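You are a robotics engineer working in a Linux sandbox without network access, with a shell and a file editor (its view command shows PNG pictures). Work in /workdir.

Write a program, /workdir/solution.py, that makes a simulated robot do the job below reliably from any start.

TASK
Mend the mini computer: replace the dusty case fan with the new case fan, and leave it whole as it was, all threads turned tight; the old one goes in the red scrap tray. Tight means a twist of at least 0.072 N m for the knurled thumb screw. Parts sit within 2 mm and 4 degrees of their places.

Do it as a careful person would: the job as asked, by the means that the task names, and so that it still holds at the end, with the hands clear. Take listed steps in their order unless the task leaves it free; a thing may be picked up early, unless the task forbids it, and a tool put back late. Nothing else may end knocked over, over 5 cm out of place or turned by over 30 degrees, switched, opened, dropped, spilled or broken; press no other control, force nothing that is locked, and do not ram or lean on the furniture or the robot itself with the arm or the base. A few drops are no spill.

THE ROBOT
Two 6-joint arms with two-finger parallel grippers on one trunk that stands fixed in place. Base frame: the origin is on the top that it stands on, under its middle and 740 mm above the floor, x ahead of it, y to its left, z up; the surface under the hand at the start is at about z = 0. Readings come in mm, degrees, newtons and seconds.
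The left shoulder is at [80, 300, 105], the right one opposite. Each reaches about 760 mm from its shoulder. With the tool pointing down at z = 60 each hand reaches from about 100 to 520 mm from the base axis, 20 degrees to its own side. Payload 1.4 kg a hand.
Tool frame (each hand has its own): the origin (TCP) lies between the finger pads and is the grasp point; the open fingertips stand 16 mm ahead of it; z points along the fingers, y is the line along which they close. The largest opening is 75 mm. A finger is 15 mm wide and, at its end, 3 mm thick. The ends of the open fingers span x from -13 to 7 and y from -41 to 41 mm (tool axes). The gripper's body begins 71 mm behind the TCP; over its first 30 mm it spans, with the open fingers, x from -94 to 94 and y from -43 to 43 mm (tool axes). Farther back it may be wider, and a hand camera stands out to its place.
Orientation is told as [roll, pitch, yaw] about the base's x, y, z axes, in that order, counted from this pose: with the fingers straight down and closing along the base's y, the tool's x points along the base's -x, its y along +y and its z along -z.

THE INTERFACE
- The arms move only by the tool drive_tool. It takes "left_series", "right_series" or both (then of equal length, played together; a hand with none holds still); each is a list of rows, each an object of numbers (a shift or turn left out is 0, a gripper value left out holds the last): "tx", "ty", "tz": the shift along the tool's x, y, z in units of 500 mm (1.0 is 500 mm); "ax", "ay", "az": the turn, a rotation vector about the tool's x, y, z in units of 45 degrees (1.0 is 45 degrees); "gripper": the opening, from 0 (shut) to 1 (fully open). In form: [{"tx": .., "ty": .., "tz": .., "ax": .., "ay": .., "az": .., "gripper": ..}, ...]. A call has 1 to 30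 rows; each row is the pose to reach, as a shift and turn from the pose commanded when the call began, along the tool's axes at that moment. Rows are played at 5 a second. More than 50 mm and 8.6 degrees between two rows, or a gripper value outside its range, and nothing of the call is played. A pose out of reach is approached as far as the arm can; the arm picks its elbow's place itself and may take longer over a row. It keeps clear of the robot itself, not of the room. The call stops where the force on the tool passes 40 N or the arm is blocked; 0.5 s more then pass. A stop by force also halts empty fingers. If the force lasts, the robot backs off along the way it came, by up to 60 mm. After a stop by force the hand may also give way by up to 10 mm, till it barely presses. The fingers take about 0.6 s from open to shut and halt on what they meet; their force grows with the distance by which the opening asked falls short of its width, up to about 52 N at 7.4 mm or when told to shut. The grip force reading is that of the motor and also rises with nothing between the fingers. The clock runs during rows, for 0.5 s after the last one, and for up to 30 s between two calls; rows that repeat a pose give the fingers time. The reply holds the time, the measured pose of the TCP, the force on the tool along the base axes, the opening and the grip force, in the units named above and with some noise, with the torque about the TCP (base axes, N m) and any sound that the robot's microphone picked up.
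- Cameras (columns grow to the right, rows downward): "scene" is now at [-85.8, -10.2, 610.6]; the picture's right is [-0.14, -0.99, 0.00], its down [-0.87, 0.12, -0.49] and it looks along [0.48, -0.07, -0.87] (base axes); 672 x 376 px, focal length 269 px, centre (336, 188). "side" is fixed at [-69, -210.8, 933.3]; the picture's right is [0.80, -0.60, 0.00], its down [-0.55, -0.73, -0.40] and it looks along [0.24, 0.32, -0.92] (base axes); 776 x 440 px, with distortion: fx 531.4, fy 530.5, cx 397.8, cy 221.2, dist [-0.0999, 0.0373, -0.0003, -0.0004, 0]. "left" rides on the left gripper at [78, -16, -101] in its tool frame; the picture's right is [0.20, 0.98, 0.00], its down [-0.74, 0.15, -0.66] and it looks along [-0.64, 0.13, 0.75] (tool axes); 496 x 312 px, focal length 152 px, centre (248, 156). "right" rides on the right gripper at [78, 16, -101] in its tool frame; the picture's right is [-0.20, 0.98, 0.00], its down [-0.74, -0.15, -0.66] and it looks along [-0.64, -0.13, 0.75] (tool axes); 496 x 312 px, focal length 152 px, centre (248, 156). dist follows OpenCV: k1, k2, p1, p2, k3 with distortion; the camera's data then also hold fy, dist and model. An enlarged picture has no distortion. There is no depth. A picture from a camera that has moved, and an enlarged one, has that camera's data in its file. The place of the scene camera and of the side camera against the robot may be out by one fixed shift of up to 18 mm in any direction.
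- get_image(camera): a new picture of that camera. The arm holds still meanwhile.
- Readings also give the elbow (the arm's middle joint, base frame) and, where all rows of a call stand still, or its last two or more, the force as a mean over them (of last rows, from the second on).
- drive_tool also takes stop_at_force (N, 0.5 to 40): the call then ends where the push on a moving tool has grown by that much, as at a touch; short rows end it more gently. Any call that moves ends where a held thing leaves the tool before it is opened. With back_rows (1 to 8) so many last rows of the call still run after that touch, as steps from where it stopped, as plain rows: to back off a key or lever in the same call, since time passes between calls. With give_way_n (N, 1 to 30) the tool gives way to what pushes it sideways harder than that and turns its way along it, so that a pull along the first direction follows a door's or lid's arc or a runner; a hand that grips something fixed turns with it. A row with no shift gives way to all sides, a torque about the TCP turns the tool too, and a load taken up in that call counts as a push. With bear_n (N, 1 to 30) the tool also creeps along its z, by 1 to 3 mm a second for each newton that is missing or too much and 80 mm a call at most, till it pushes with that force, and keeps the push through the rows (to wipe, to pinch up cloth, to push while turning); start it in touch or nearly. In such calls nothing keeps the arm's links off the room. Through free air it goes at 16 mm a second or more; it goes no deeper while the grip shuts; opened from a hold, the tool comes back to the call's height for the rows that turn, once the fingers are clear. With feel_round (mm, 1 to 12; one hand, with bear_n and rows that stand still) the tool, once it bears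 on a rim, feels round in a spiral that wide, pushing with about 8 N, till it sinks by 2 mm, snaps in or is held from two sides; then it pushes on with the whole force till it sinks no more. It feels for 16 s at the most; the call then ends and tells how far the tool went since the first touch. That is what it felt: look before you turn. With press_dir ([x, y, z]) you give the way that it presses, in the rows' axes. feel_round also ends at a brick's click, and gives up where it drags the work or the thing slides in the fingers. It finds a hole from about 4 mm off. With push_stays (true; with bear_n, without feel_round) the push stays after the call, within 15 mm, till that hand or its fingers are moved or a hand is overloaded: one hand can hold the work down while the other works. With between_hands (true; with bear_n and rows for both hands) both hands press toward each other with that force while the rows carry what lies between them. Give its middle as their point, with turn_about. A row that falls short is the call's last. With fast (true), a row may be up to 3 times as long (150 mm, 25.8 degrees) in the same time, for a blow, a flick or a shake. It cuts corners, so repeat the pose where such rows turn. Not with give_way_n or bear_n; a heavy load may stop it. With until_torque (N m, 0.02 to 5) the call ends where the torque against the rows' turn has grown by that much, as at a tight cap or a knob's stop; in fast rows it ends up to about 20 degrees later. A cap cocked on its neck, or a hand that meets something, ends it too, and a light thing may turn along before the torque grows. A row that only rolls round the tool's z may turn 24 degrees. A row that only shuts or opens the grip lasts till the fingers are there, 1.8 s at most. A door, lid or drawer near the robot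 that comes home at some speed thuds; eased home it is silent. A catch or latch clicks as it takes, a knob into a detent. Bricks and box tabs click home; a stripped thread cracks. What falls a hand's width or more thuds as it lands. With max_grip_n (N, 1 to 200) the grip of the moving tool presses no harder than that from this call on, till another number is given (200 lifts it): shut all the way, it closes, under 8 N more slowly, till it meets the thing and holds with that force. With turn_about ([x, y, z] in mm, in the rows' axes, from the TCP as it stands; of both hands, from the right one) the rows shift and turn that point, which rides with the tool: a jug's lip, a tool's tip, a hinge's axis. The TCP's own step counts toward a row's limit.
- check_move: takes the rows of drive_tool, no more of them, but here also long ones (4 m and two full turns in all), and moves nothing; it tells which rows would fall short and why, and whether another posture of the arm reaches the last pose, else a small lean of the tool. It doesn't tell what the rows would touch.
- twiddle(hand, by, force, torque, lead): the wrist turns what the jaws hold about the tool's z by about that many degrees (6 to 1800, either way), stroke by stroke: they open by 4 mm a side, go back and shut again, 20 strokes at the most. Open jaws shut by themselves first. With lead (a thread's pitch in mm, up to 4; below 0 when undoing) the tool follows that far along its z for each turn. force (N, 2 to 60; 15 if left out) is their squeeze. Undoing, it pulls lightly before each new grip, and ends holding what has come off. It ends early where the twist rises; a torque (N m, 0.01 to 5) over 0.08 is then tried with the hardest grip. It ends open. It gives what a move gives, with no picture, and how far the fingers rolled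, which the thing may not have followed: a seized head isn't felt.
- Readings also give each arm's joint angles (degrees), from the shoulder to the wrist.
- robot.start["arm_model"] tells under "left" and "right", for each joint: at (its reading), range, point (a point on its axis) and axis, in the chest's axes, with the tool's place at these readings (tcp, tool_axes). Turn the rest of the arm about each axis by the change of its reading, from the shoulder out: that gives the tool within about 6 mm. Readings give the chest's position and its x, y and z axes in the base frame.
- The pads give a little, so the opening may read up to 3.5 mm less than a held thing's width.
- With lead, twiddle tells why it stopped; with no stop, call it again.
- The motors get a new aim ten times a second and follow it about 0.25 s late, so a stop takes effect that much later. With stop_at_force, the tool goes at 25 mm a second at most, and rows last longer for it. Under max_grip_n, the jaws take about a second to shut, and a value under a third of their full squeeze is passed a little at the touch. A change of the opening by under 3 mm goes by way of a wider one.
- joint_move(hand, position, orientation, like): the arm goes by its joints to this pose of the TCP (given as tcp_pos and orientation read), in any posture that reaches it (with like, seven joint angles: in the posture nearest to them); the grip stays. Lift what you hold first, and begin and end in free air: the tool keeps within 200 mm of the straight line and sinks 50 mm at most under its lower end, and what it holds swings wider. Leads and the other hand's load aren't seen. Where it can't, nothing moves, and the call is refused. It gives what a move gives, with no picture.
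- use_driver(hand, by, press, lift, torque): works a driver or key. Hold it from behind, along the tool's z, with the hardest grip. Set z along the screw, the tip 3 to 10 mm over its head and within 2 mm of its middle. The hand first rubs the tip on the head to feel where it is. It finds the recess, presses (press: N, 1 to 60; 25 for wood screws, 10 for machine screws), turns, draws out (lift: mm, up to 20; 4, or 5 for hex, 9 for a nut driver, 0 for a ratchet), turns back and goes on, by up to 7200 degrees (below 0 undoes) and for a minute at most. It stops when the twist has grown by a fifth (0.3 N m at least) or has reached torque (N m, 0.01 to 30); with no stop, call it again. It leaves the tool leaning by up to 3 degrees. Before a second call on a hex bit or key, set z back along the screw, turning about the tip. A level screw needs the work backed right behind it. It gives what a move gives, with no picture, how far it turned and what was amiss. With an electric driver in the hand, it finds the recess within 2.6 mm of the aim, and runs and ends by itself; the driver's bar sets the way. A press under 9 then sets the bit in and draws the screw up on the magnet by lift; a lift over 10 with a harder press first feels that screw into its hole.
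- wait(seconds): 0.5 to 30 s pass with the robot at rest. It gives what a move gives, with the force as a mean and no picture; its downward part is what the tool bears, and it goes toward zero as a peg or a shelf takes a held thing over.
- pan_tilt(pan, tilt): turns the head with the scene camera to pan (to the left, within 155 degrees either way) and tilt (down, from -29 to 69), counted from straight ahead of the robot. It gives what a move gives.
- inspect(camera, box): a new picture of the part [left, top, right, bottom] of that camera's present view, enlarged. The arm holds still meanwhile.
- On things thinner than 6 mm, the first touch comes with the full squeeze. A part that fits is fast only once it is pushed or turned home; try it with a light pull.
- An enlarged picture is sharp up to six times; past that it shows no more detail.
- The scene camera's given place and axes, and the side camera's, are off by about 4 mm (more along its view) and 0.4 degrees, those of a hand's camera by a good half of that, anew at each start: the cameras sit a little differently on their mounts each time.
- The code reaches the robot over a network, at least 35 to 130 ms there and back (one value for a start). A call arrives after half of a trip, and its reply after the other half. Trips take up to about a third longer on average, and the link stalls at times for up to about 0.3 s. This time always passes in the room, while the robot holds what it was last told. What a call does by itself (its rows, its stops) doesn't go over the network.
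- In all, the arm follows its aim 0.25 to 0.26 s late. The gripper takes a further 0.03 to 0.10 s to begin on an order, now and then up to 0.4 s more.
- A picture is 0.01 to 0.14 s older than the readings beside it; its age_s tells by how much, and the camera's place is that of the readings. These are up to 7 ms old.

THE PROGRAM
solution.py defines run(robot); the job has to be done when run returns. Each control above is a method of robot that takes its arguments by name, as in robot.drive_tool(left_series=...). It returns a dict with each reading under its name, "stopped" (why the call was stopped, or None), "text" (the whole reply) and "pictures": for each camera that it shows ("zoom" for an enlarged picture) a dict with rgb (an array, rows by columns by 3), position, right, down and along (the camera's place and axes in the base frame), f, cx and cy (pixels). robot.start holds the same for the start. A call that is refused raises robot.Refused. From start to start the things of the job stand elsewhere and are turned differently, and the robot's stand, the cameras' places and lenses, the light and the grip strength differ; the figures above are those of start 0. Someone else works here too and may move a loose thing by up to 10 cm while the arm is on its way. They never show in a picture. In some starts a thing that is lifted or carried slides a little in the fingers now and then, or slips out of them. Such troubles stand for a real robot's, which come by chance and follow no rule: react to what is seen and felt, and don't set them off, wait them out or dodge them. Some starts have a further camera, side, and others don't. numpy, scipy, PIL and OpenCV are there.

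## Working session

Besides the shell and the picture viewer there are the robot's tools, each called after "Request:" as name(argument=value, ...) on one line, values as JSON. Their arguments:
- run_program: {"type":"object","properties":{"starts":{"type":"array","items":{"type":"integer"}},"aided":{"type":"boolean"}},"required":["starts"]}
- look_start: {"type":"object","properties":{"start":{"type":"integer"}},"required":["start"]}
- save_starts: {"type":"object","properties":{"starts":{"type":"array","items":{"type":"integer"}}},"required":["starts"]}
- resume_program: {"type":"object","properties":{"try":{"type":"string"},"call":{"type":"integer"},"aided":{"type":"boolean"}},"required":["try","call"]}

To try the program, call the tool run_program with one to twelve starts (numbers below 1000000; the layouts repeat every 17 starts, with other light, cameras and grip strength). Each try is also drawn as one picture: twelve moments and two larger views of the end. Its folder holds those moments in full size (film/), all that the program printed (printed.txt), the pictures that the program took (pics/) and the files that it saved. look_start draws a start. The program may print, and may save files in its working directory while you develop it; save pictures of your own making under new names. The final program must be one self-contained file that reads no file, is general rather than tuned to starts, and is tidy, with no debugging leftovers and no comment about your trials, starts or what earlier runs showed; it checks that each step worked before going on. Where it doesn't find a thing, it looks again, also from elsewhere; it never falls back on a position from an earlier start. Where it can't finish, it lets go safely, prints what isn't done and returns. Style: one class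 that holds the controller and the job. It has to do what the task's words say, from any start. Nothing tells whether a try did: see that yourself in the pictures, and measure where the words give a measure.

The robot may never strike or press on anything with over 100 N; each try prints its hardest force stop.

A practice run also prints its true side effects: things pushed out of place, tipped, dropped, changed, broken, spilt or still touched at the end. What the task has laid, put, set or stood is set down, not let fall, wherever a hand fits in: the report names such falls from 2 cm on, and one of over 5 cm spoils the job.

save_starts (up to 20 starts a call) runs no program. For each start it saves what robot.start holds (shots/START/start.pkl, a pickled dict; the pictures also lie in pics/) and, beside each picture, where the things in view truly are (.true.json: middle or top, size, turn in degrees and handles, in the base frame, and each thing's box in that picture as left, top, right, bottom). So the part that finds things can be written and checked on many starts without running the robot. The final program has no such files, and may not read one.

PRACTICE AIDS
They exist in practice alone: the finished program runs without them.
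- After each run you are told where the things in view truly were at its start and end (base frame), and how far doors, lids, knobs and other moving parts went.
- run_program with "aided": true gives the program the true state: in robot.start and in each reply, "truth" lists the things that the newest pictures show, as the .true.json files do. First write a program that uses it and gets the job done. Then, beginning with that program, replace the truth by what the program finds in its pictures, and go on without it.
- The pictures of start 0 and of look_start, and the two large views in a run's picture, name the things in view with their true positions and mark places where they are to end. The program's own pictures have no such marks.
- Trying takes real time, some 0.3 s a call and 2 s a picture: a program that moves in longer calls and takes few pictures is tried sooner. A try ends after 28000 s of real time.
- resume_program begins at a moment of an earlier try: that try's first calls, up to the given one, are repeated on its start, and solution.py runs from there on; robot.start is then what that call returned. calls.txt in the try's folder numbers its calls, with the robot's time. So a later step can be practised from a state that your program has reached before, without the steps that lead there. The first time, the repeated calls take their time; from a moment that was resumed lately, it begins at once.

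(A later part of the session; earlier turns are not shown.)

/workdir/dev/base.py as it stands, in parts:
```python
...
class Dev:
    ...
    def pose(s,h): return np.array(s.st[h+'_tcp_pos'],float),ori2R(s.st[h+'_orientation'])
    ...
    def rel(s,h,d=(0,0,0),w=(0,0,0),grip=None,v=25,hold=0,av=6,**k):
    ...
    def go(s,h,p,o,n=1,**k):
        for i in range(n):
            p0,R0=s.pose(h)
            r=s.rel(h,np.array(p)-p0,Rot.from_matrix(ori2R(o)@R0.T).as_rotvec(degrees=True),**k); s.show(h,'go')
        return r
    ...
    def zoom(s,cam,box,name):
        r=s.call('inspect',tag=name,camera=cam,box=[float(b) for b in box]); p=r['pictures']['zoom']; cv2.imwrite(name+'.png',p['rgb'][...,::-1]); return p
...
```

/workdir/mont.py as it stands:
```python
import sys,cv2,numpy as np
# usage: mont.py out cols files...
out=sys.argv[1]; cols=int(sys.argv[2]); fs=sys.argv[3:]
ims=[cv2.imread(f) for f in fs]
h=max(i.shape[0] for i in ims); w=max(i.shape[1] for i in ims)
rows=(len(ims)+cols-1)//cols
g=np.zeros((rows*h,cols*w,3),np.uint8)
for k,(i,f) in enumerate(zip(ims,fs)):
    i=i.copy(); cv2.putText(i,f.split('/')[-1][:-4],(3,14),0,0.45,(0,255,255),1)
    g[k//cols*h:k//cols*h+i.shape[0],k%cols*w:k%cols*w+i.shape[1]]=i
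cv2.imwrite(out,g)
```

```bash
cd /workdir/runs/003_start16; sed 's/ T \[[^]]*\]//' log.txt | cut -c1-420 | sed 's/, /,/g'; python3 ../../mont.py ../../pics/m.png 2 h1.png s1.png h2z.png s2.png d2.png h3z.png
```

```text
0  t 0.0 [398.8,-297.4,131.0] [0.4,-0.4,0.0] F [-0.3,-0.3,0.1] o 75.0 0.0 q [0.3,24.8,0.0,72.9,82.0,89.6,0.3] 
clock: 1.2
left_tcp_pos: [399.5,296.5,133.0]
left_orientation: [-0.5,-0.5,0.5]
left_force: [0.0,-0.4,-0.9]
left_mean force: [0.27,-0.37,-0.06]
left_wrist_torque: [-0.01,-0.01,0.0]
left_opening: 75.0
left_grip_force: 0.1
left_joint angles: [0.3,24.9,0.0,72.3,82.3,89.5,0.8]
left_elbow: [191.0,298.9,345.0]
right_tcp_pos: [398.8,-297.2,131.0]
right_orientation: [0.4,-0.4,0.0]
right_force: [-0.2,-0.5,0.6]
right_mean force: [0.33,0.18,0.23]
right_wrist_torque: [0.02,-0.01,0.0]
right_opening: 75.0
right_grip_force: 0.1
right_joint angles: [0.3,24.8,0.0,72.9,81.9,89.6,0.3]
right_elbow: [191.1,-299.0,344.9]
right joints allow a turn about the tool's z of: [120.0,-120.0]
chest position: [-0.0,0.1,105.2]
chest axes: [[1.0,0.0,0.0],[0.0,1.0,0.0],[0.0,0.0,1.0]]
head pan,tilt: [3.8,59.7] ['stopped','text','clock','left_tcp_pos','left_orientation','left_force','left_mean force','left_wrist_torque','left_opening','left_grip_force','left_joint angles','left_elbow','right_tcp_pos','right_orientation','right_force','right_mean force','right_wrist_torque','right_opening','right_grip_force','right_joint angles','right_elbow',"right joints allow a turn about t
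1  t 1.2 [398.8,-297.2,131.0] [0.4,-0.4,0.0] F [-0.2,-0.5,0.6] o 75.0 0.1 q [0.3,24.8,0.0,72.9,81.9,89.6,0.3] 
2 go t 3.2 [260.0,-200.1,134.7] [0.4,0.1,30.2] F [3.9,2.2,1.3] o 75.0 0.1 q [26.9,-0.9,0.0,103.3,77.7,89.6,-3.3] 
3 go t 5.3 [206.8,-27.6,124.2] [0.0,-0.4,45.5] F [-2.5,-4.0,-2.4] o 75.0 0.1 q [59.7,17.3,0.0,84.7,77.7,90.1,14.2] 
4 go t 6.1 [206.1,-28.5,124.7] [-0.1,0.0,45.1] F [0.4,1.5,1.3] o 75.0 0.0 q [59.6,17.4,0.0,84.6,78.1,90.1,14.6] 
5 go t 6.8 [205.5,-29.2,124.5] [-0.1,0.2,45.0] F [1.2,1.1,-1.5] o 75.0 0.1 q [59.7,17.3,0.0,84.7,78.2,90.1,14.7] 
6 go t 7.6 [205.9,-29.6,124.7] [-0.1,0.3,44.9] F [-2.0,-1.5,-3.4] o 75.0 0.0 q [59.6,17.3,0.0,84.7,78.3,90.1,14.7] 
9 step01 t 8.6 [206.7,-29.7,125.2] [-0.1,0.2,44.8] F [-2.0,-1.5,-1.9] o 75.0 0.0 q [59.5,17.3,0.0,84.6,78.3,90.1,14.7] 
10 step01 t 9.4 [207.8,-30.4,124.9] [-0.1,0.2,44.6] F [-0.5,1.8,-0.4] o 75.0 0.0 q [59.2,17.3,0.0,84.6,78.3,90.0,14.7] 
11 step01 t 10.1 [208.6,-29.8,126.0] [0.0,0.0,44.5] F [-3.1,-4.0,-3.2] o 75.0 0.1 q [59.2,17.4,0.0,84.3,78.3,90.0,14.6] 
12 step01 t 10.9 [209.2,-29.8,126.1] [0.0,0.0,44.3] F [-3.2,-5.0,-2.1] o 75.0 0.1 q [59.0,17.4,0.0,84.2,78.4,90.0,14.6] 
13 step01 t 11.6 [210.5,-30.3,125.9] [0.0,0.0,44.2] F [-3.0,-5.3,-3.4] o 75.0 0.0 q [58.8,17.4,0.0,84.2,78.3,90.0,14.6] 
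14 step01 t 12.4 [211.4,-29.9,126.1] [0.0,0.0,44.1] F [-3.6,-4.9,-2.8] o 75.0 0.0 q [58.7,17.6,0.0,84.0,78.4,90.0,14.6] 
15 step01 t 13.2 [212.5,-29.4,126.3] [0.0,0.0,44.0] F [-3.0,-4.6,-3.1] o 75.0 0.1 q [58.6,17.9,0.0,83.5,78.6,90.0,14.6] 
16 step01 t 13.9 [213.0,-29.6,126.0] [0.0,0.0,43.9] F [-3.0,-2.9,-1.6] o 75.0 0.0 q [58.5,17.9,0.0,83.5,78.6,90.0,14.6] 
17 step0-1 t 14.7 [213.3,-29.6,126.1] [0.0,0.0,43.9] F [0.0,0.9,1.2] o 75.0 0.0 q [58.4,17.9,0.0,83.5,78.5,90.0,14.6] 
18 step0-1 t 15.4 [212.5,-29.6,125.9] [0.0,0.1,44.0] F [0.0,1.4,1.3] o 75.0 0.0 q [58.5,17.9,0.0,83.6,78.5,90.0,14.6] 
19 step0-1 t 16.2 [211.7,-29.6,125.7] [0.0,0.1,44.1] F [1.6,3.2,2.6] o 75.0 0.1 q [58.7,17.9,0.0,83.7,78.6,90.0,14.6] 
20 step0-1 t 16.9 [211.1,-30.2,125.0] [-0.1,0.3,44.1] F [3.2,4.0,3.0] o 75.0 0.0 q [58.7,17.8,0.0,83.9,78.5,90.0,14.6] 
21 step0-1 t 17.7 [209.9,-29.6,125.3] [-0.1,0.3,44.4] F [3.9,5.9,1.9] o 75.0 0.1 q [59.0,17.8,0.0,83.9,78.6,90.0,14.6] 
22 step0-1 t 18.5 [209.0,-30.5,124.3] [-0.1,0.5,44.4] F [4.2,6.2,2.7] o 75.0 0.0 q [59.0,17.7,0.0,84.3,78.5,90.0,14.6] 
23 step0-1 t 19.2 [208.0,-30.6,124.7] [-0.1,0.5,44.5] F [4.1,5.4,2.0] o 75.0 0.0 q [59.2,17.6,0.0,84.3,78.5,90.0,14.6] 
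24 step0-1 t 20.0 [207.1,-30.9,124.7] [-0.1,0.5,44.6] F [4.0,6.0,1.9] o 75.0 0.0 q [59.3,17.5,0.0,84.5,78.5,90.0,14.7] 
25 step11 t 20.7 [206.6,-31.1,124.3] [-0.2,0.6,44.7] F [2.3,2.4,-0.3] o 75.0 0.0 q [59.3,17.5,0.0,84.7,78.5,90.0,14.7] 
26 step11 t 21.5 [206.1,-30.1,124.4] [-0.2,0.6,44.8] F [-0.3,-2.9,-2.2] o 75.0 0.1 q [59.5,17.5,0.0,84.5,78.5,90.0,14.7] 
27 step11 t 22.2 [205.8,-29.0,125.2] [-0.1,0.4,44.9] F [-0.8,-3.2,-3.1] o 75.0 0.0 q [59.6,17.5,0.0,84.3,78.5,90.0,14.8] 
28 step11 t 23.0 [206.6,-27.5,125.6] [-0.1,0.2,44.8] F [-3.8,-4.9,-2.3] o 75.0 0.1 q [59.6,17.7,0.0,83.9,78.5,90.0,14.8] 
29 step11 t 23.8 [206.9,-26.0,126.0] [0.0,0.1,44.9] F [-2.4,-6.3,-2.7] o 75.0 0.1 q [59.7,18.0,0.0,83.5,78.6,90.0,14.9] 
30 step11 t 24.5 [207.1,-25.7,125.3] [0.0,0.2,44.9] F [-2.0,-5.7,-2.3] o 75.0 0.1 q [59.7,18.1,0.0,83.4,78.6,90.0,14.9] 
31 step11 t 25.3 [207.6,-24.1,125.4] [0.0,0.1,44.9] F [-2.3,-6.8,-2.2] o 75.0 0.0 q [59.8,18.4,0.0,83.0,78.6,90.0,15.0] 
32 step11 t 26.0 [207.0,-23.1,125.5] [0.0,0.0,44.9] F [-2.8,-5.4,-2.8] o 75.0 0.2 q [60.0,18.5,0.0,82.9,78.6,90.0,15.1] 
33 step1-1 t 26.8 [207.0,-23.2,125.7] [0.0,0.0,44.8] F [1.0,2.2,1.4] o 75.0 0.1 q [59.9,18.5,0.0,82.9,78.6,90.0,15.1] 
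34 step1-1 t 27.6 [207.0,-23.4,125.6] [0.0,0.0,44.8] F [2.3,2.7,1.2] o 75.0 0.0 q [59.9,18.4,0.0,82.9,78.6,90.0,15.1] 
35 step1-1 t 28.3 [206.8,-24.6,124.9] [-0.1,0.2,44.7] F [3.6,5.2,1.9] o 75.0 0.0 q [59.8,18.4,0.0,83.2,78.6,90.0,15.1] 
36 step1-1 t 29.1 [206.5,-26.0,124.7] [-0.1,0.3,44.7] F [3.4,6.0,3.1] o 75.0 0.1 q [59.8,18.2,0.0,83.6,78.6,90.0,15.1] 
37 step1-1 t 29.8 [206.7,-27.1,124.8] [-0.1,0.4,44.6] F [2.5,5.9,1.5] o 75.0 0.1 q [59.6,18.0,0.0,83.8,78.6,90.0,15.1] 
38 step1-1 t 30.6 [206.6,-28.3,124.8] [-0.1,0.4,44.5] F [3.1,5.7,1.9] o 75.0 0.1 q [59.5,17.8,0.0,84.1,78.6,90.0,15.1] 
39 step1-1 t 31.3 [206.6,-28.4,124.8] [-0.1,0.4,44.5] F [3.0,5.7,2.4] o 75.0 0.0 q [59.5,17.7,0.0,84.1,78.6,90.0,15.1] 
40 step1-1 t 32.1 [206.1,-30.0,125.1] [-0.1,0.4,44.4] F [2.6,5.1,2.7] o 75.0 0.0 q [59.4,17.5,0.0,84.4,78.6,90.0,15.1] 
41 step21 t 32.9 [206.0,-30.0,125.1] [-0.1,0.4,44.4] F [3.5,5.6,1.8] o 75.0 0.1 q [59.4,17.5,0.0,84.4,78.6,90.0,15.1] 
42 step21 t 33.7 [205.8,-29.8,125.4] [-0.1,0.4,44.4] F [0.4,-0.4,-2.7] o 75.0 0.1 q [59.5,17.5,0.0,84.4,78.6,90.0,15.1] 
43 step21 t 34.4 [205.8,-30.0,126.2] [-0.1,0.4,44.4] F [-0.3,2.4,-2.9] o 75.0 0.0 q [59.5,17.4,0.0,84.3,78.8,90.0,15.1] 
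44 step21 t 35.2 [206.1,-29.4,127.8] [-0.1,0.3,44.4] F [-0.6,-0.4,-1.7] o 75.0 0.0 q [59.5,17.4,0.0,83.9,79.0,90.0,15.1] 
45 step21 t 36.0 [206.1,-30.2,128.0] [-0.1,0.4,44.4] F [-0.5,-0.3,-2.1] o 75.0 0.0 q [59.4,17.4,0.0,83.9,79.1,90.0,15.0] 
46 step21 t 36.7 [206.2,-29.6,129.9] [-0.1,0.2,44.4] F [-1.0,-0.7,-2.1] o 75.0 0.1 q [59.4,17.4,0.0,83.4,79.4,90.0,15.0] 
47 step21 t 37.5 [206.6,-29.8,131.1] [-0.1,0.2,44.4] F [-0.9,-0.9,-2.8] o 75.0 0.2 q [59.4,17.4,0.0,83.1,79.7,90.0,15.0] 
48 step21 t 38.2 [206.4,-30.0,131.3] [-0.1,0.3,44.4] F [-0.1,-0.5,-3.4] o 75.0 0.1 q [59.4,17.4,0.0,83.1,79.8,90.0,15.0] 
49 step2-1 t 39.0 [206.4,-30.0,131.4] [-0.1,0.3,44.4] F [-0.8,-0.5,-2.3] o 75.0 0.1 q [59.4,17.4,0.0,83.1,79.8,90.0,15.0] 
50 step2-1 t 39.8 [206.3,-29.7,131.2] [-0.1,0.2,44.4] F [-0.9,1.2,0.1] o 75.0 0.1 q [59.5,17.4,0.0,83.1,79.8,90.0,15.0] 
51 step2-1 t 40.5 [205.8,-30.8,130.1] [-0.1,0.5,44.4] F [1.8,4.5,2.0] o 75.0 0.1 q [59.4,17.3,0.0,83.5,79.7,90.0,15.0] 
52 step2-1 t 41.3 [205.7,-30.9,130.1] [-0.1,0.5,44.4] F [1.9,4.6,1.2] o 75.0 0.1 q [59.4,17.3,0.0,83.5,79.7,90.0,15.0] 
53 step2-1 t 42.0 [205.9,-31.2,129.0] [-0.2,0.6,44.3] F [1.7,4.5,2.7] o 75.0 0.1 q [59.4,17.3,0.0,83.7,79.5,90.0,15.0] 
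54 step2-1 t 42.9 [206.1,-30.6,128.6] [-0.1,0.4,44.4] F [1.7,2.4,2.9] o 75.0 0.1 q [59.4,17.4,0.0,83.8,79.3,90.0,15.0] 
55 step2-1 t 43.6 [205.5,-30.8,126.8] [-0.2,0.5,44.4] F [1.7,3.5,1.2] o 75.0 0.0 q [59.5,17.3,0.0,84.2,79.0,90.0,15.1] 
56 step2-1 t 44.4 [205.8,-31.2,126.1] [-0.2,0.6,44.4] F [2.5,3.3,2.5] o 75.0 0.1 q [59.4,17.3,0.0,84.4,78.8,90.0,15.1] 
57  t 46.2 [205.8,-31.1,126.0] [-0.2,0.6,44.3] F [-2.2,-2.3,-2.2] o 29.9 0.1 q [59.4,17.4,0.0,84.4,78.9,90.0,15.1] 
62  t 48.0 [205.1,-30.6,126.0] [-0.2,0.5,44.5] F [1.9,2.7,1.2] o 0.0 41.7 q [59.6,17.3,0.0,84.4,78.8,90.1,15.1] 
```

View /workdir/pics/m.png

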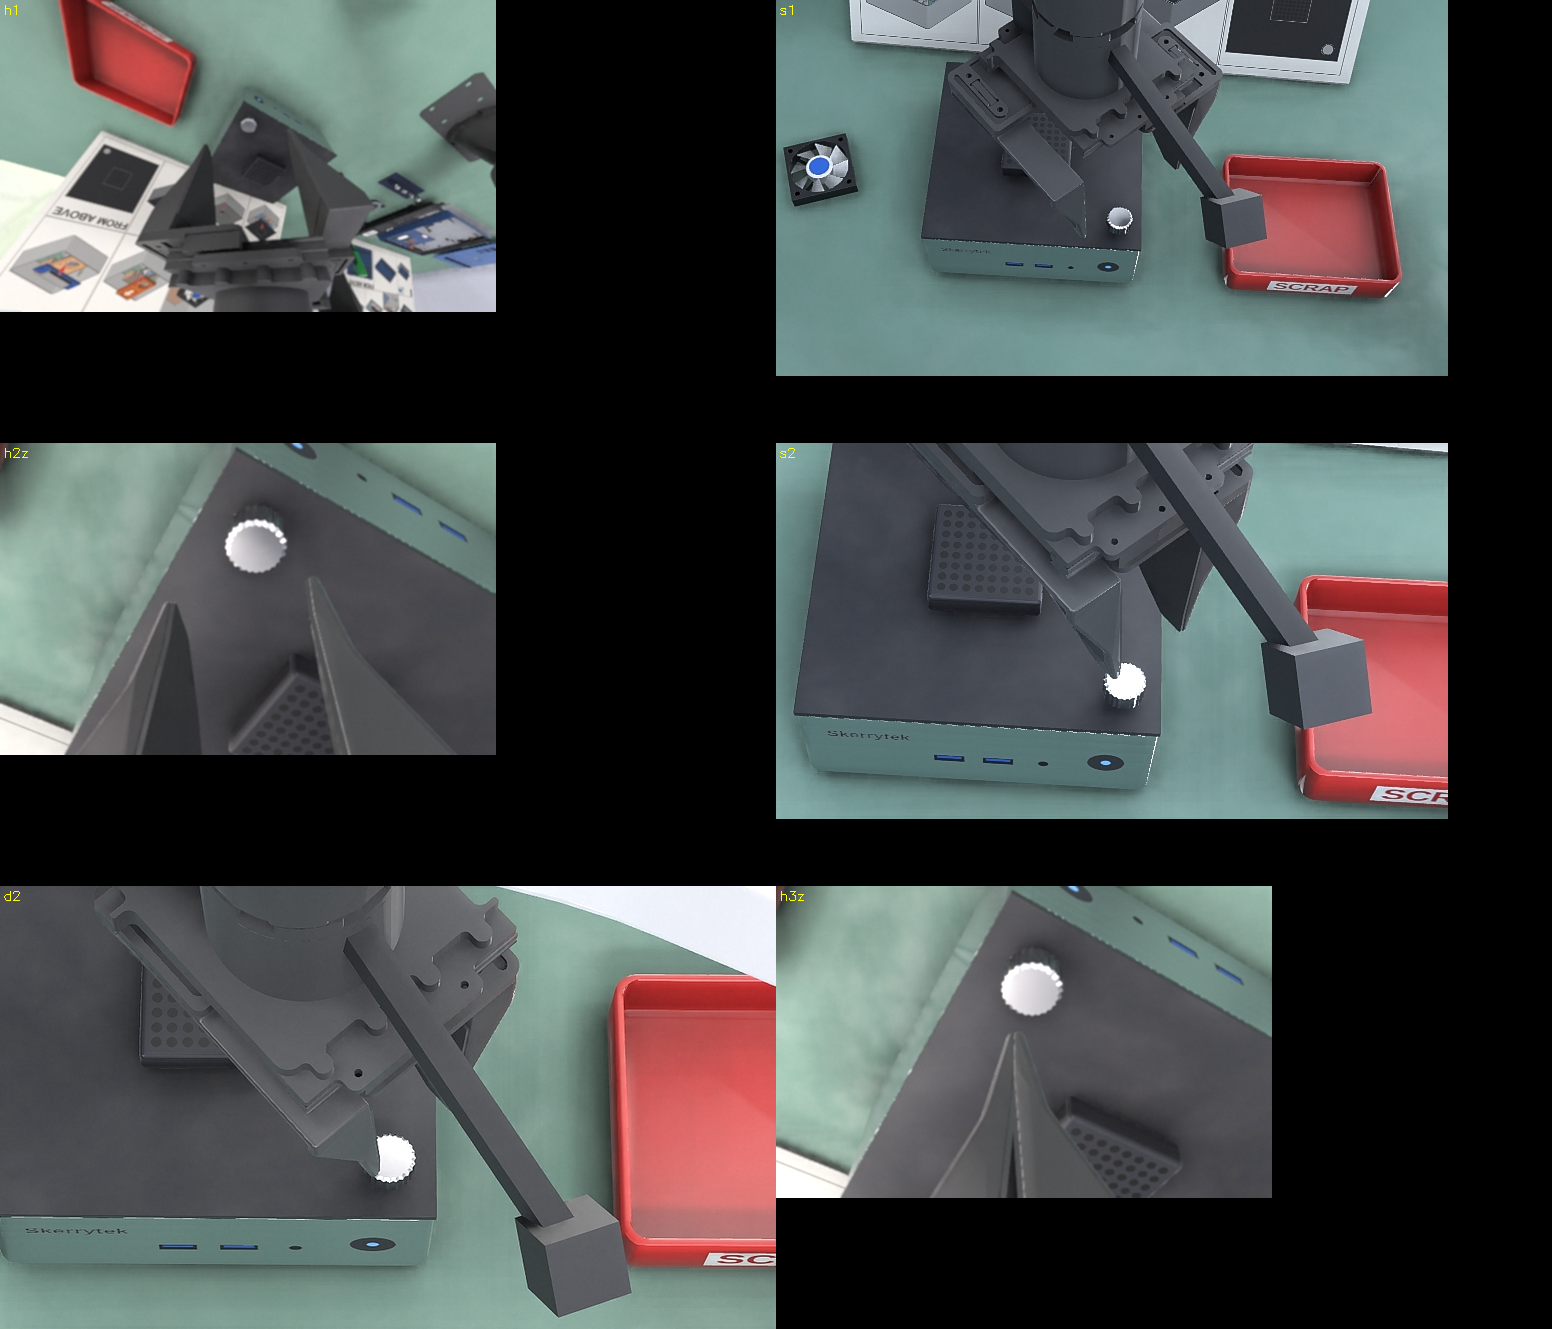

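```bash
cd /workdir; cat > dev/vis.py <<'E'
import numpy as np, cv2
from scipy.spatial.transform import Rotation as Rot
from scipy.ndimage import map_coordinates
def frame(p=(0,0,0),yaw=0.,R=None):
    T=np.eye(4); T[:3,:3]=Rot.from_euler('z',yaw,degrees=True).as_matrix() if R is None else R; T[:3,3]=p; return T
def apply(T,P): return np.asarray(P,float)@T[:3,:3].T+T[:3,3]
inv=np.linalg.inv
def twist(x,c):
    R=Rot.from_rotvec(x[3:],degrees=True).as_matrix(); return frame(c+x[:3]-R@c,R=R)
def untwist(T,c): return np.r_[apply(T,c)-c,Rot.from_matrix(T[:3,:3]).as_rotvec(degrees=True)]
class View:
    def __init__(s,p):
        s.rgb=p['rgb']; s.f=p['f']; s.c=np.array([p['cx'],p['cy']])-0.5
        s.T=frame(p['position'],R=Rot.from_matrix(np.array([p['right'],p['down'],p['along']]).T).as_matrix())
        s.img=cv2.GaussianBlur(np.sqrt(s.rgb.astype(np.float32)+8)*16,(0,0),0.8)
    def px(s,P):
        Q=apply(inv(s.T),P); return s.c+s.f*Q[...,:2]/np.maximum(Q[...,2:],1)
    def ray(s,uv):
        uv=np.asarray(uv,float); return np.concatenate([(uv-s.c)/s.f,np.ones(uv.shape[:-1]+(1,))],-1)@s.T[:3,:3].T
    def on(s,uv,z):
        d=s.ray(uv); o=s.T[:3,3]; return o+d*(z-o[2])/d[...,2:]
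    def ortho(s,T,z,box,k):
        x=np.arange(box[0],box[1],1/k); y=np.arange(box[2],box[3],1/k)
        X,Y=np.meshgrid(x[::-1],y[::-1],indexing='ij'); uv=s.px(apply(T,np.dstack([X,Y,X*0+z]))).astype(np.float32)
        return cv2.remap(s.rgb,uv[...,0],uv[...,1],cv2.INTER_LINEAR)
def line(a,b,step=2.):
    a=np.array(a,float); b=np.array(b,float); L=np.linalg.norm(b-a); n=max(2,int(L/step))
    return np.hstack([a+(b-a)*((np.arange(n)+.5)/n)[:,None],np.tile((b-a)/L,(n,1))])
def rect(x0,x1,y0,y1,z,m=1.5,step=2.):
    return np.vstack([line((x0+m,y0,z),(x1-m,y0,z),step),line((x1,y0+m,z),(x1,y1-m,z),step),line((x1-m,y1,z),(x0+m,y1,z),step),line((x0,y1-m,z),(x0,y0+m,z),step)])
def ring(x,y,z,r,n=24):
    a=np.arange(n)*2*np.pi/n; return np.c_[x+r*np.cos(a),y+r*np.sin(a),0*a+z,-np.sin(a),np.cos(a),0*a]
def search(v,T,E,rng):
    uv=v.px(apply(T,E[:,:3])); t=v.px(apply(T,E[:,:3]+.1*E[:,3:6]))-uv; t/=np.linalg.norm(t,axis=1)[:,None]+1e-9; n=np.c_[-t[:,1],t[:,0]]
    k=np.arange(-rng-2,rng+3,1.); H,W=v.rgb.shape[:2]
    g=0
    for a in (-1.5,0,1.5):
        S=(uv[:,None]+n[:,None]*k[None,:,None]+a*t[:,None]).astype(np.float32)
        g=g+cv2.remap(v.img,S[...,0],S[...,1],cv2.INTER_LINEAR,borderMode=cv2.BORDER_REPLICATE)/3
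    g=np.linalg.norm(g[:,2:]-g[:,:-2],axis=2)/2
    pk=(g[:,1:-1]>=g[:,2:])&(g[:,1:-1]>g[:,:-2]); kk=k[2:-2]
    sc=np.minimum(g[:,1:-1],12)*pk*np.exp(-.5*(kk/rng)**2*2); j=sc.argmax(1); i=np.arange(len(j))
    a,b,c=g[i,j],g[i,j+1],g[i,j+2]; off=kk[j]+np.clip(.5*(a-c)/(a-2*b+c-1e-9),-.5,.5)
    ok=(sc[i,j]>0)&(b>2)&(uv[:,0]>3)&(uv[:,0]<W-4)&(uv[:,1]>3)&(uv[:,1]<H-4)
    return uv+n*off[:,None],n,ok
def fit(views,T0,E,sig,rngs=(16,12,8,6,4,3,2,2),piv=None):
    c=T0[:3,3] if piv is None else piv; x=np.zeros(6); sig=np.array(sig,float)
    for rng in rngs:
        M=[search(v,twist(x,c)@T0,E,rng) for v in views]
        def res(x):
            P=apply(twist(x,c)@T0,E[:,:3]); return np.concatenate([((v.px(P)-q)*n).sum(1)[ok] for v,(q,n,ok) in zip(views,M)])
        for it in range(4):
            r=res(x); J=np.array([(res(x+1e-3*e)-r)/1e-3 for e in np.eye(6)]).T
            w=1/(1+(r/(rng/4))**2)**2
            A=J.T@(J*w[:,None])/4+np.diag(1/sig**2); x=x-np.linalg.solve(A,J.T@(w*r)/4+x/sig**2)
    r=res(x); return twist(x,c)@T0,(abs(r)<1).sum(),np.sqrt(np.diag(inv(A)))
def draw(v,items,k=1):
    im=cv2.resize(v.rgb[...,::-1],None,fx=k,fy=k,interpolation=cv2.INTER_CUBIC)
    for T,E,col in items:
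        for u in (v.px(apply(T,E[:,:3]))+.5)*k-.5:
            if abs(u).max()<5000: cv2.circle(im,(int(round(u[0]*8)),int(round(u[1]*8))),5,col,-1,cv2.LINE_AA,3)
    return im
E
cat > t1.py <<'E'
exec(open('dev/base.py').read()); exec(open('dev/vis.py').read())
rec=pickle.load(open('runs/003_start16/rec.pkl','rb'))
P={k.get('tag'):list(r['pictures'].values())[0] for n,k,r in rec if k.get('tag')}
print([list(r['pictures']) for n,k,r in rec[:4]])
T=frame((265,30,0))
E=np.vstack([rect(-75,75,-75,75,60),rect(-23,23,-23,23,73),ring(-59,-59,76,8.2)])
ims=[]
for n in ['h1','h2z','h3z']:
    v=View(P[n]); ims.append(draw(v,[(T,E,(0,0,255))]))
import json
def load(f):
    p=json.load(open(f+'.json')); p['rgb']=cv2.imread(f+'.png')[...,::-1].copy(); return View(p)
o=[]
for f in ['006','008']:
    v=load(f'runs/002_start16/pics/{f}_zoom'); T1,n,s=fit([v],T,E[:292],[10,10,10,.3,.3,3]); print(untwist(T1@inv(T),T[:3,3]),n,s)
    o.append(np.clip(v.ortho(T1,73,(-31,31,-31,31),12)[...,::-1]*2.,0,255).astype(np.uint8))
cv2.imwrite('pics/m.png',np.vstack([np.hstack(ims),np.hstack(o)]))
E
python3 t1.py
```

```text
[['scene', 'right', 'left', 'side'], [], [], []]
[-9.94 -7.47 13.93 -0.12 -0.02 -0.11] 290 [0.46 0.21 0.58 0.21 0.14 0.1 ]
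[-7.39 -2.    6.64  0.01 -0.16 -0.33] 292 [0.65 0.29 1.27 0.27 0.24 0.14]
```

View /workdir/pics/m.png

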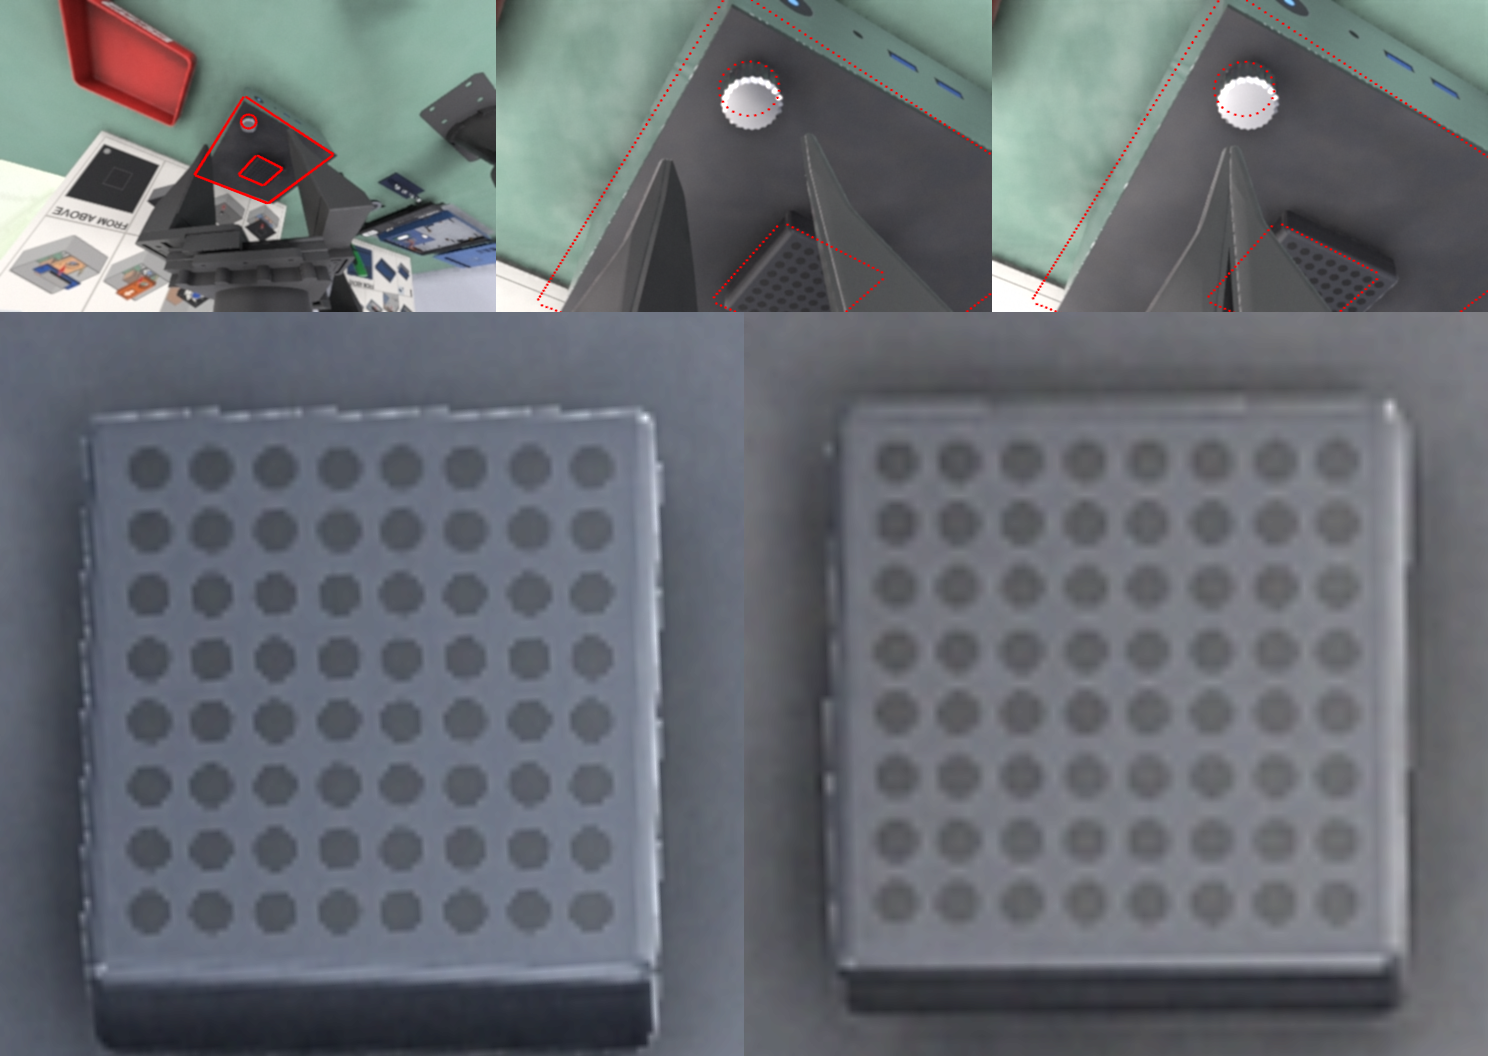

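```bash
cd /workdir; cat > dev/e2.py <<'E'
def main(d):
    rs=np.random.RandomState(1)
    pc=np.array([t for t in d.st['truth'] if t['name']=='mini computer'][0]['centre']); pc[2]=0
    box=[124,50,372,206]
    for h,sg in (('right',1),('left',-1)):
        p0=d.pose(h)[0]
        d.go(h,[290,-sg*250,150],[0,0,sg*10])
        for g in (75,50,25,0):
            d.rel(h,grip=g,hold=3); d.zoom(h,box,f'{h}_f{g}')
            if g<30: d.zoom(h,[207,115,290,167],f'{h}_ff{g}')
        d.rel(h,grip=75,hold=3)
        d.go(h,pc+[-20,-sg*20,130],[0,0,sg*45])
        for i in range(14):
            p=pc+[rs.uniform(-60,10),-sg*rs.uniform(-10,60),rs.uniform(105,130)]
            d.go(h,p,[rs.uniform(-6,6),rs.uniform(-6,6),sg*rs.uniform(-30,100)],n=1)
            d.zoom(h,box,f'{h}_a{i}')
        d.go(h,pc+[-20,-sg*20,110],[0,0,sg*45])
        for i,v in enumerate([(2,0,0)]*3+[(-2,0,0)]*3+[(0,2,0)]*3+[(0,-2,0)]*3):
            d.rel(h,v); d.zoom(h,box,f'{h}_b{i}')
        d.go(h,pc+[-20,-sg*20,140],[0,0,sg*45])
        d.go(h,[290,-sg*280,150],[0,0,0])
E
cat dev/base.py dev/e2.py > solution.py
```

```text
(no output)
```

Request:
run_program(starts=[16,3,10], aided=true)

```text
start 16: the program ran to its end; ended at 116 s after 136 calls; force stops 0; side effects: none; picture: runs/004_start16/film.png
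truly, at the start (base frame, mm): new case fan middle [271.0, 202.0, 5.0], turned -161.0 degrees; mini computer lid middle [265.0, 30.0, 63.0], turned -90.0 degrees; knurled thumb screw middle [206.0, -29.0, 63.0], turned -90.0 degrees; scrap top [240.0, -170.0, 4.0], turned -90.0 degrees; green cross screwdriver middle [381.0, 385.0, 70.0], turned -90.0 degrees; screwdriver foot middle [380.0, 385.0, 20.0], turned -90.0 degrees; netbook blower middle [288.0, 380.0, 4.0], turned -90.0 degrees; red scrap tray middle [240.0, -170.0, 15.0], turned -90.0 degrees; screw rail middle [200.0, 365.0, 9.0], turned -90.0 degrees; flat netbook battery middle [290.0, 492.0, 17.0], turned 0.0 degrees; leaflet middle [486.0, -15.0, 133.0], turned -93.0 degrees; mini computer middle [265.0, 30.0, 29.0], turned -90.0 degrees; black pack lid middle [345.0, -660.0, 14.0], turned -90.0 degrees; nickel contact plate middle [167.0, -590.0, 15.0], turned -90.0 degrees; green guard board middle [222.0, -650.0, 15.0], turned -90.0 degrees; nickel contact plate middle [167.0, -630.0, 15.0], turned -90.0 degrees
truly, at the end (base frame, mm): new case fan middle [271.0, 202.0, 5.0], turned -161.0 degrees; mini computer lid middle [265.0, 30.0, 63.0], turned -90.0 degrees; knurled thumb screw middle [206.0, -29.0, 63.0], turned -90.0 degrees; scrap top [240.0, -170.0, 4.0], turned -90.0 degrees; green cross screwdriver middle [381.0, 385.0, 70.0], turned -90.0 degrees; netbook blower middle [288.0, 380.0, 4.0], turned -90.0 degrees; red scrap tray middle [240.0, -170.0, 15.0], turned -90.0 degrees; screw rail middle [200.0, 365.0, 9.0], turned -90.0 degrees; screwdriver foot middle [380.0, 385.0, 20.0], turned -90.0 degrees; flat netbook battery middle [290.0, 492.0, 17.0], turned 0.0 degrees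; mini computer middle [265.0, 30.0, 29.0], turned -90.0 degrees; leaflet middle [486.0, -15.0, 133.0], turned -93.0 degrees; nickel contact plate middle [167.0, -590.0, 15.0], turned -90.0 degrees; nickel contact plate middle [167.0, -630.0, 15.0], turned -90.0 degrees; green guard board middle [222.0, -650.0, 15.0], turned -90.0 degrees; black pack lid middle [345.0, -660.0, 14.0], turned -90.0 degrees

start 3: the program ran to its end; ended at 127 s after 136 calls; force stops 0; side effects: none; picture: runs/004_start3/film.png
truly, at the start (base frame, mm): new case fan middle [208.0, 189.0, 5.0], turned 86.0 degrees; mini computer lid middle [265.0, 30.0, 63.0], turned -90.0 degrees; knurled thumb screw middle [206.0, -29.0, 63.0], turned -90.0 degrees; scrap top [240.0, -170.0, 4.0], turned -90.0 degrees; green cross screwdriver middle [381.0, 385.0, 70.0], turned -90.0 degrees; screwdriver foot middle [380.0, 385.0, 20.0], turned -90.0 degrees; netbook blower middle [288.0, 380.0, 4.0], turned -90.0 degrees; red scrap tray middle [240.0, -170.0, 15.0], turned -90.0 degrees; screw rail middle [200.0, 365.0, 9.0], turned -90.0 degrees; flat netbook battery middle [290.0, 492.0, 17.0], turned 0.0 degrees; battery rest middle [290.0, 485.0, 6.0], turned 0.0 degrees; leaflet middle [485.0, 26.0, 133.0], turned -94.0 degrees; mini computer middle [265.0, 30.0, 29.0], turned -90.0 degrees; black pack lid middle [345.0, -660.0, 14.0], turned -90.0 degrees; nickel contact plate middle [167.0, -590.0, 15.0], turned -90.0 degrees; green guard board middle [222.0, -650.0, 15.0], turned -90.0 degrees
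truly, at the end (base frame, mm): new case fan middle [208.0, 189.0, 5.0], turned 86.0 degrees; mini computer lid middle [265.0, 30.0, 63.0], turned -90.0 degrees; knurled thumb screw middle [206.0, -29.0, 63.0], turned -90.0 degrees; scrap top [240.0, -170.0, 4.0], turned -90.0 degrees; green cross screwdriver middle [381.0, 385.0, 70.0], turned -90.0 degrees; netbook blower middle [288.0, 380.0, 4.0], turned -90.0 degrees; red scrap tray middle [240.0, -170.0, 15.0], turned -90.0 degrees; screw rail middle [200.0, 365.0, 9.0], turned -90.0 degrees; screwdriver foot middle [380.0, 385.0, 20.0], turned -90.0 degrees; flat netbook battery middle [290.0, 492.0, 17.0], turned 0.0 degrees; battery rest middle [290.0, 485.0, 6.0], turned 0.0 degrees; mini computer middle [265.0, 30.0, 29.0], turned -90.0 degrees; leaflet middle [485.0, 26.0, 133.0], turned -94.0 degrees; nickel contact plate middle [167.0, -590.0, 15.0], turned -90.0 degrees; nickel contact plate middle [167.0, -630.0, 15.0], turned -90.0 degrees; green guard board middle [222.0, -650.0, 15.0], turned -90.0 degrees

start 10: the program ran to its end; ended at 128 s after 136 calls; force stops 0; side effects: none; picture: runs/004_start10/film.png
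truly, at the start (base frame, mm): new case fan middle [224.0, 220.0, 5.0], turned -164.0 degrees; mini computer lid middle [265.0, 30.0, 63.0], turned -90.0 degrees; knurled thumb screw middle [206.0, -29.0, 63.0], turned -90.0 degrees; scrap top [240.0, -170.0, 4.0], turned -90.0 degrees; green cross screwdriver middle [381.0, 385.0, 70.0], turned -90.0 degrees; screwdriver foot middle [380.0, 385.0, 20.0], turned -90.0 degrees; netbook blower middle [288.0, 380.0, 4.0], turned -90.0 degrees; red scrap tray middle [240.0, -170.0, 15.0], turned -90.0 degrees; screw rail middle [200.0, 365.0, 9.0], turned -90.0 degrees; flat netbook battery middle [290.0, 492.0, 17.0], turned 0.0 degrees; battery rest middle [290.0, 485.0, 6.0], turned 0.0 degrees; leaflet middle [475.0, 15.0, 133.0], turned -93.0 degrees; mini computer middle [265.0, 30.0, 29.0], turned -90.0 degrees; black pack lid middle [345.0, -660.0, 14.0], turned -90.0 degrees; nickel contact plate middle [167.0, -590.0, 15.0], turned -90.0 degrees; green guard board middle [222.0, -650.0, 15.0], turned -90.0 degrees
truly, at the end (base frame, mm): new case fan middle [224.0, 220.0, 5.0], turned -164.0 degrees; mini computer lid middle [265.0, 30.0, 63.0], turned -90.0 degrees; knurled thumb screw middle [206.0, -29.0, 63.0], turned -90.0 degrees; scrap top [240.0, -170.0, 4.0], turned -90.0 degrees; green cross screwdriver middle [381.0, 385.0, 70.0], turned -90.0 degrees; netbook blower middle [288.0, 380.0, 4.0], turned -90.0 degrees; red scrap tray middle [240.0, -170.0, 15.0], turned -90.0 degrees; screw rail middle [200.0, 365.0, 9.0], turned -90.0 degrees; screwdriver foot middle [380.0, 385.0, 20.0], turned -90.0 degrees; flat netbook battery middle [290.0, 492.0, 17.0], turned 0.0 degrees; battery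 rest middle [290.0, 485.0, 6.0], turned 0.0 degrees; mini computer middle [265.0, 30.0, 29.0], turned -90.0 degrees; leaflet middle [475.0, 15.0, 133.0], turned -93.0 degrees; nickel contact plate middle [167.0, -590.0, 15.0], turned -90.0 degrees; nickel contact plate middle [167.0, -630.0, 15.0], turned -90.0 degrees; green guard board middle [222.0, -650.0, 15.0], turned -90.0 degrees
```

```bash
cd /workdir; python3 mont.py pics/m.png 3 runs/004_start16/{right_f75,right_f50,right_f25,right_f0,right_ff25,right_ff0,left_f50,left_ff25,left_ff0}.png runs/004_start3/{right_ff25,right_ff0,left_ff0}.png runs/004_start10/{right_a1,left_a2,left_a3}.png
```

```text
(no output)
```

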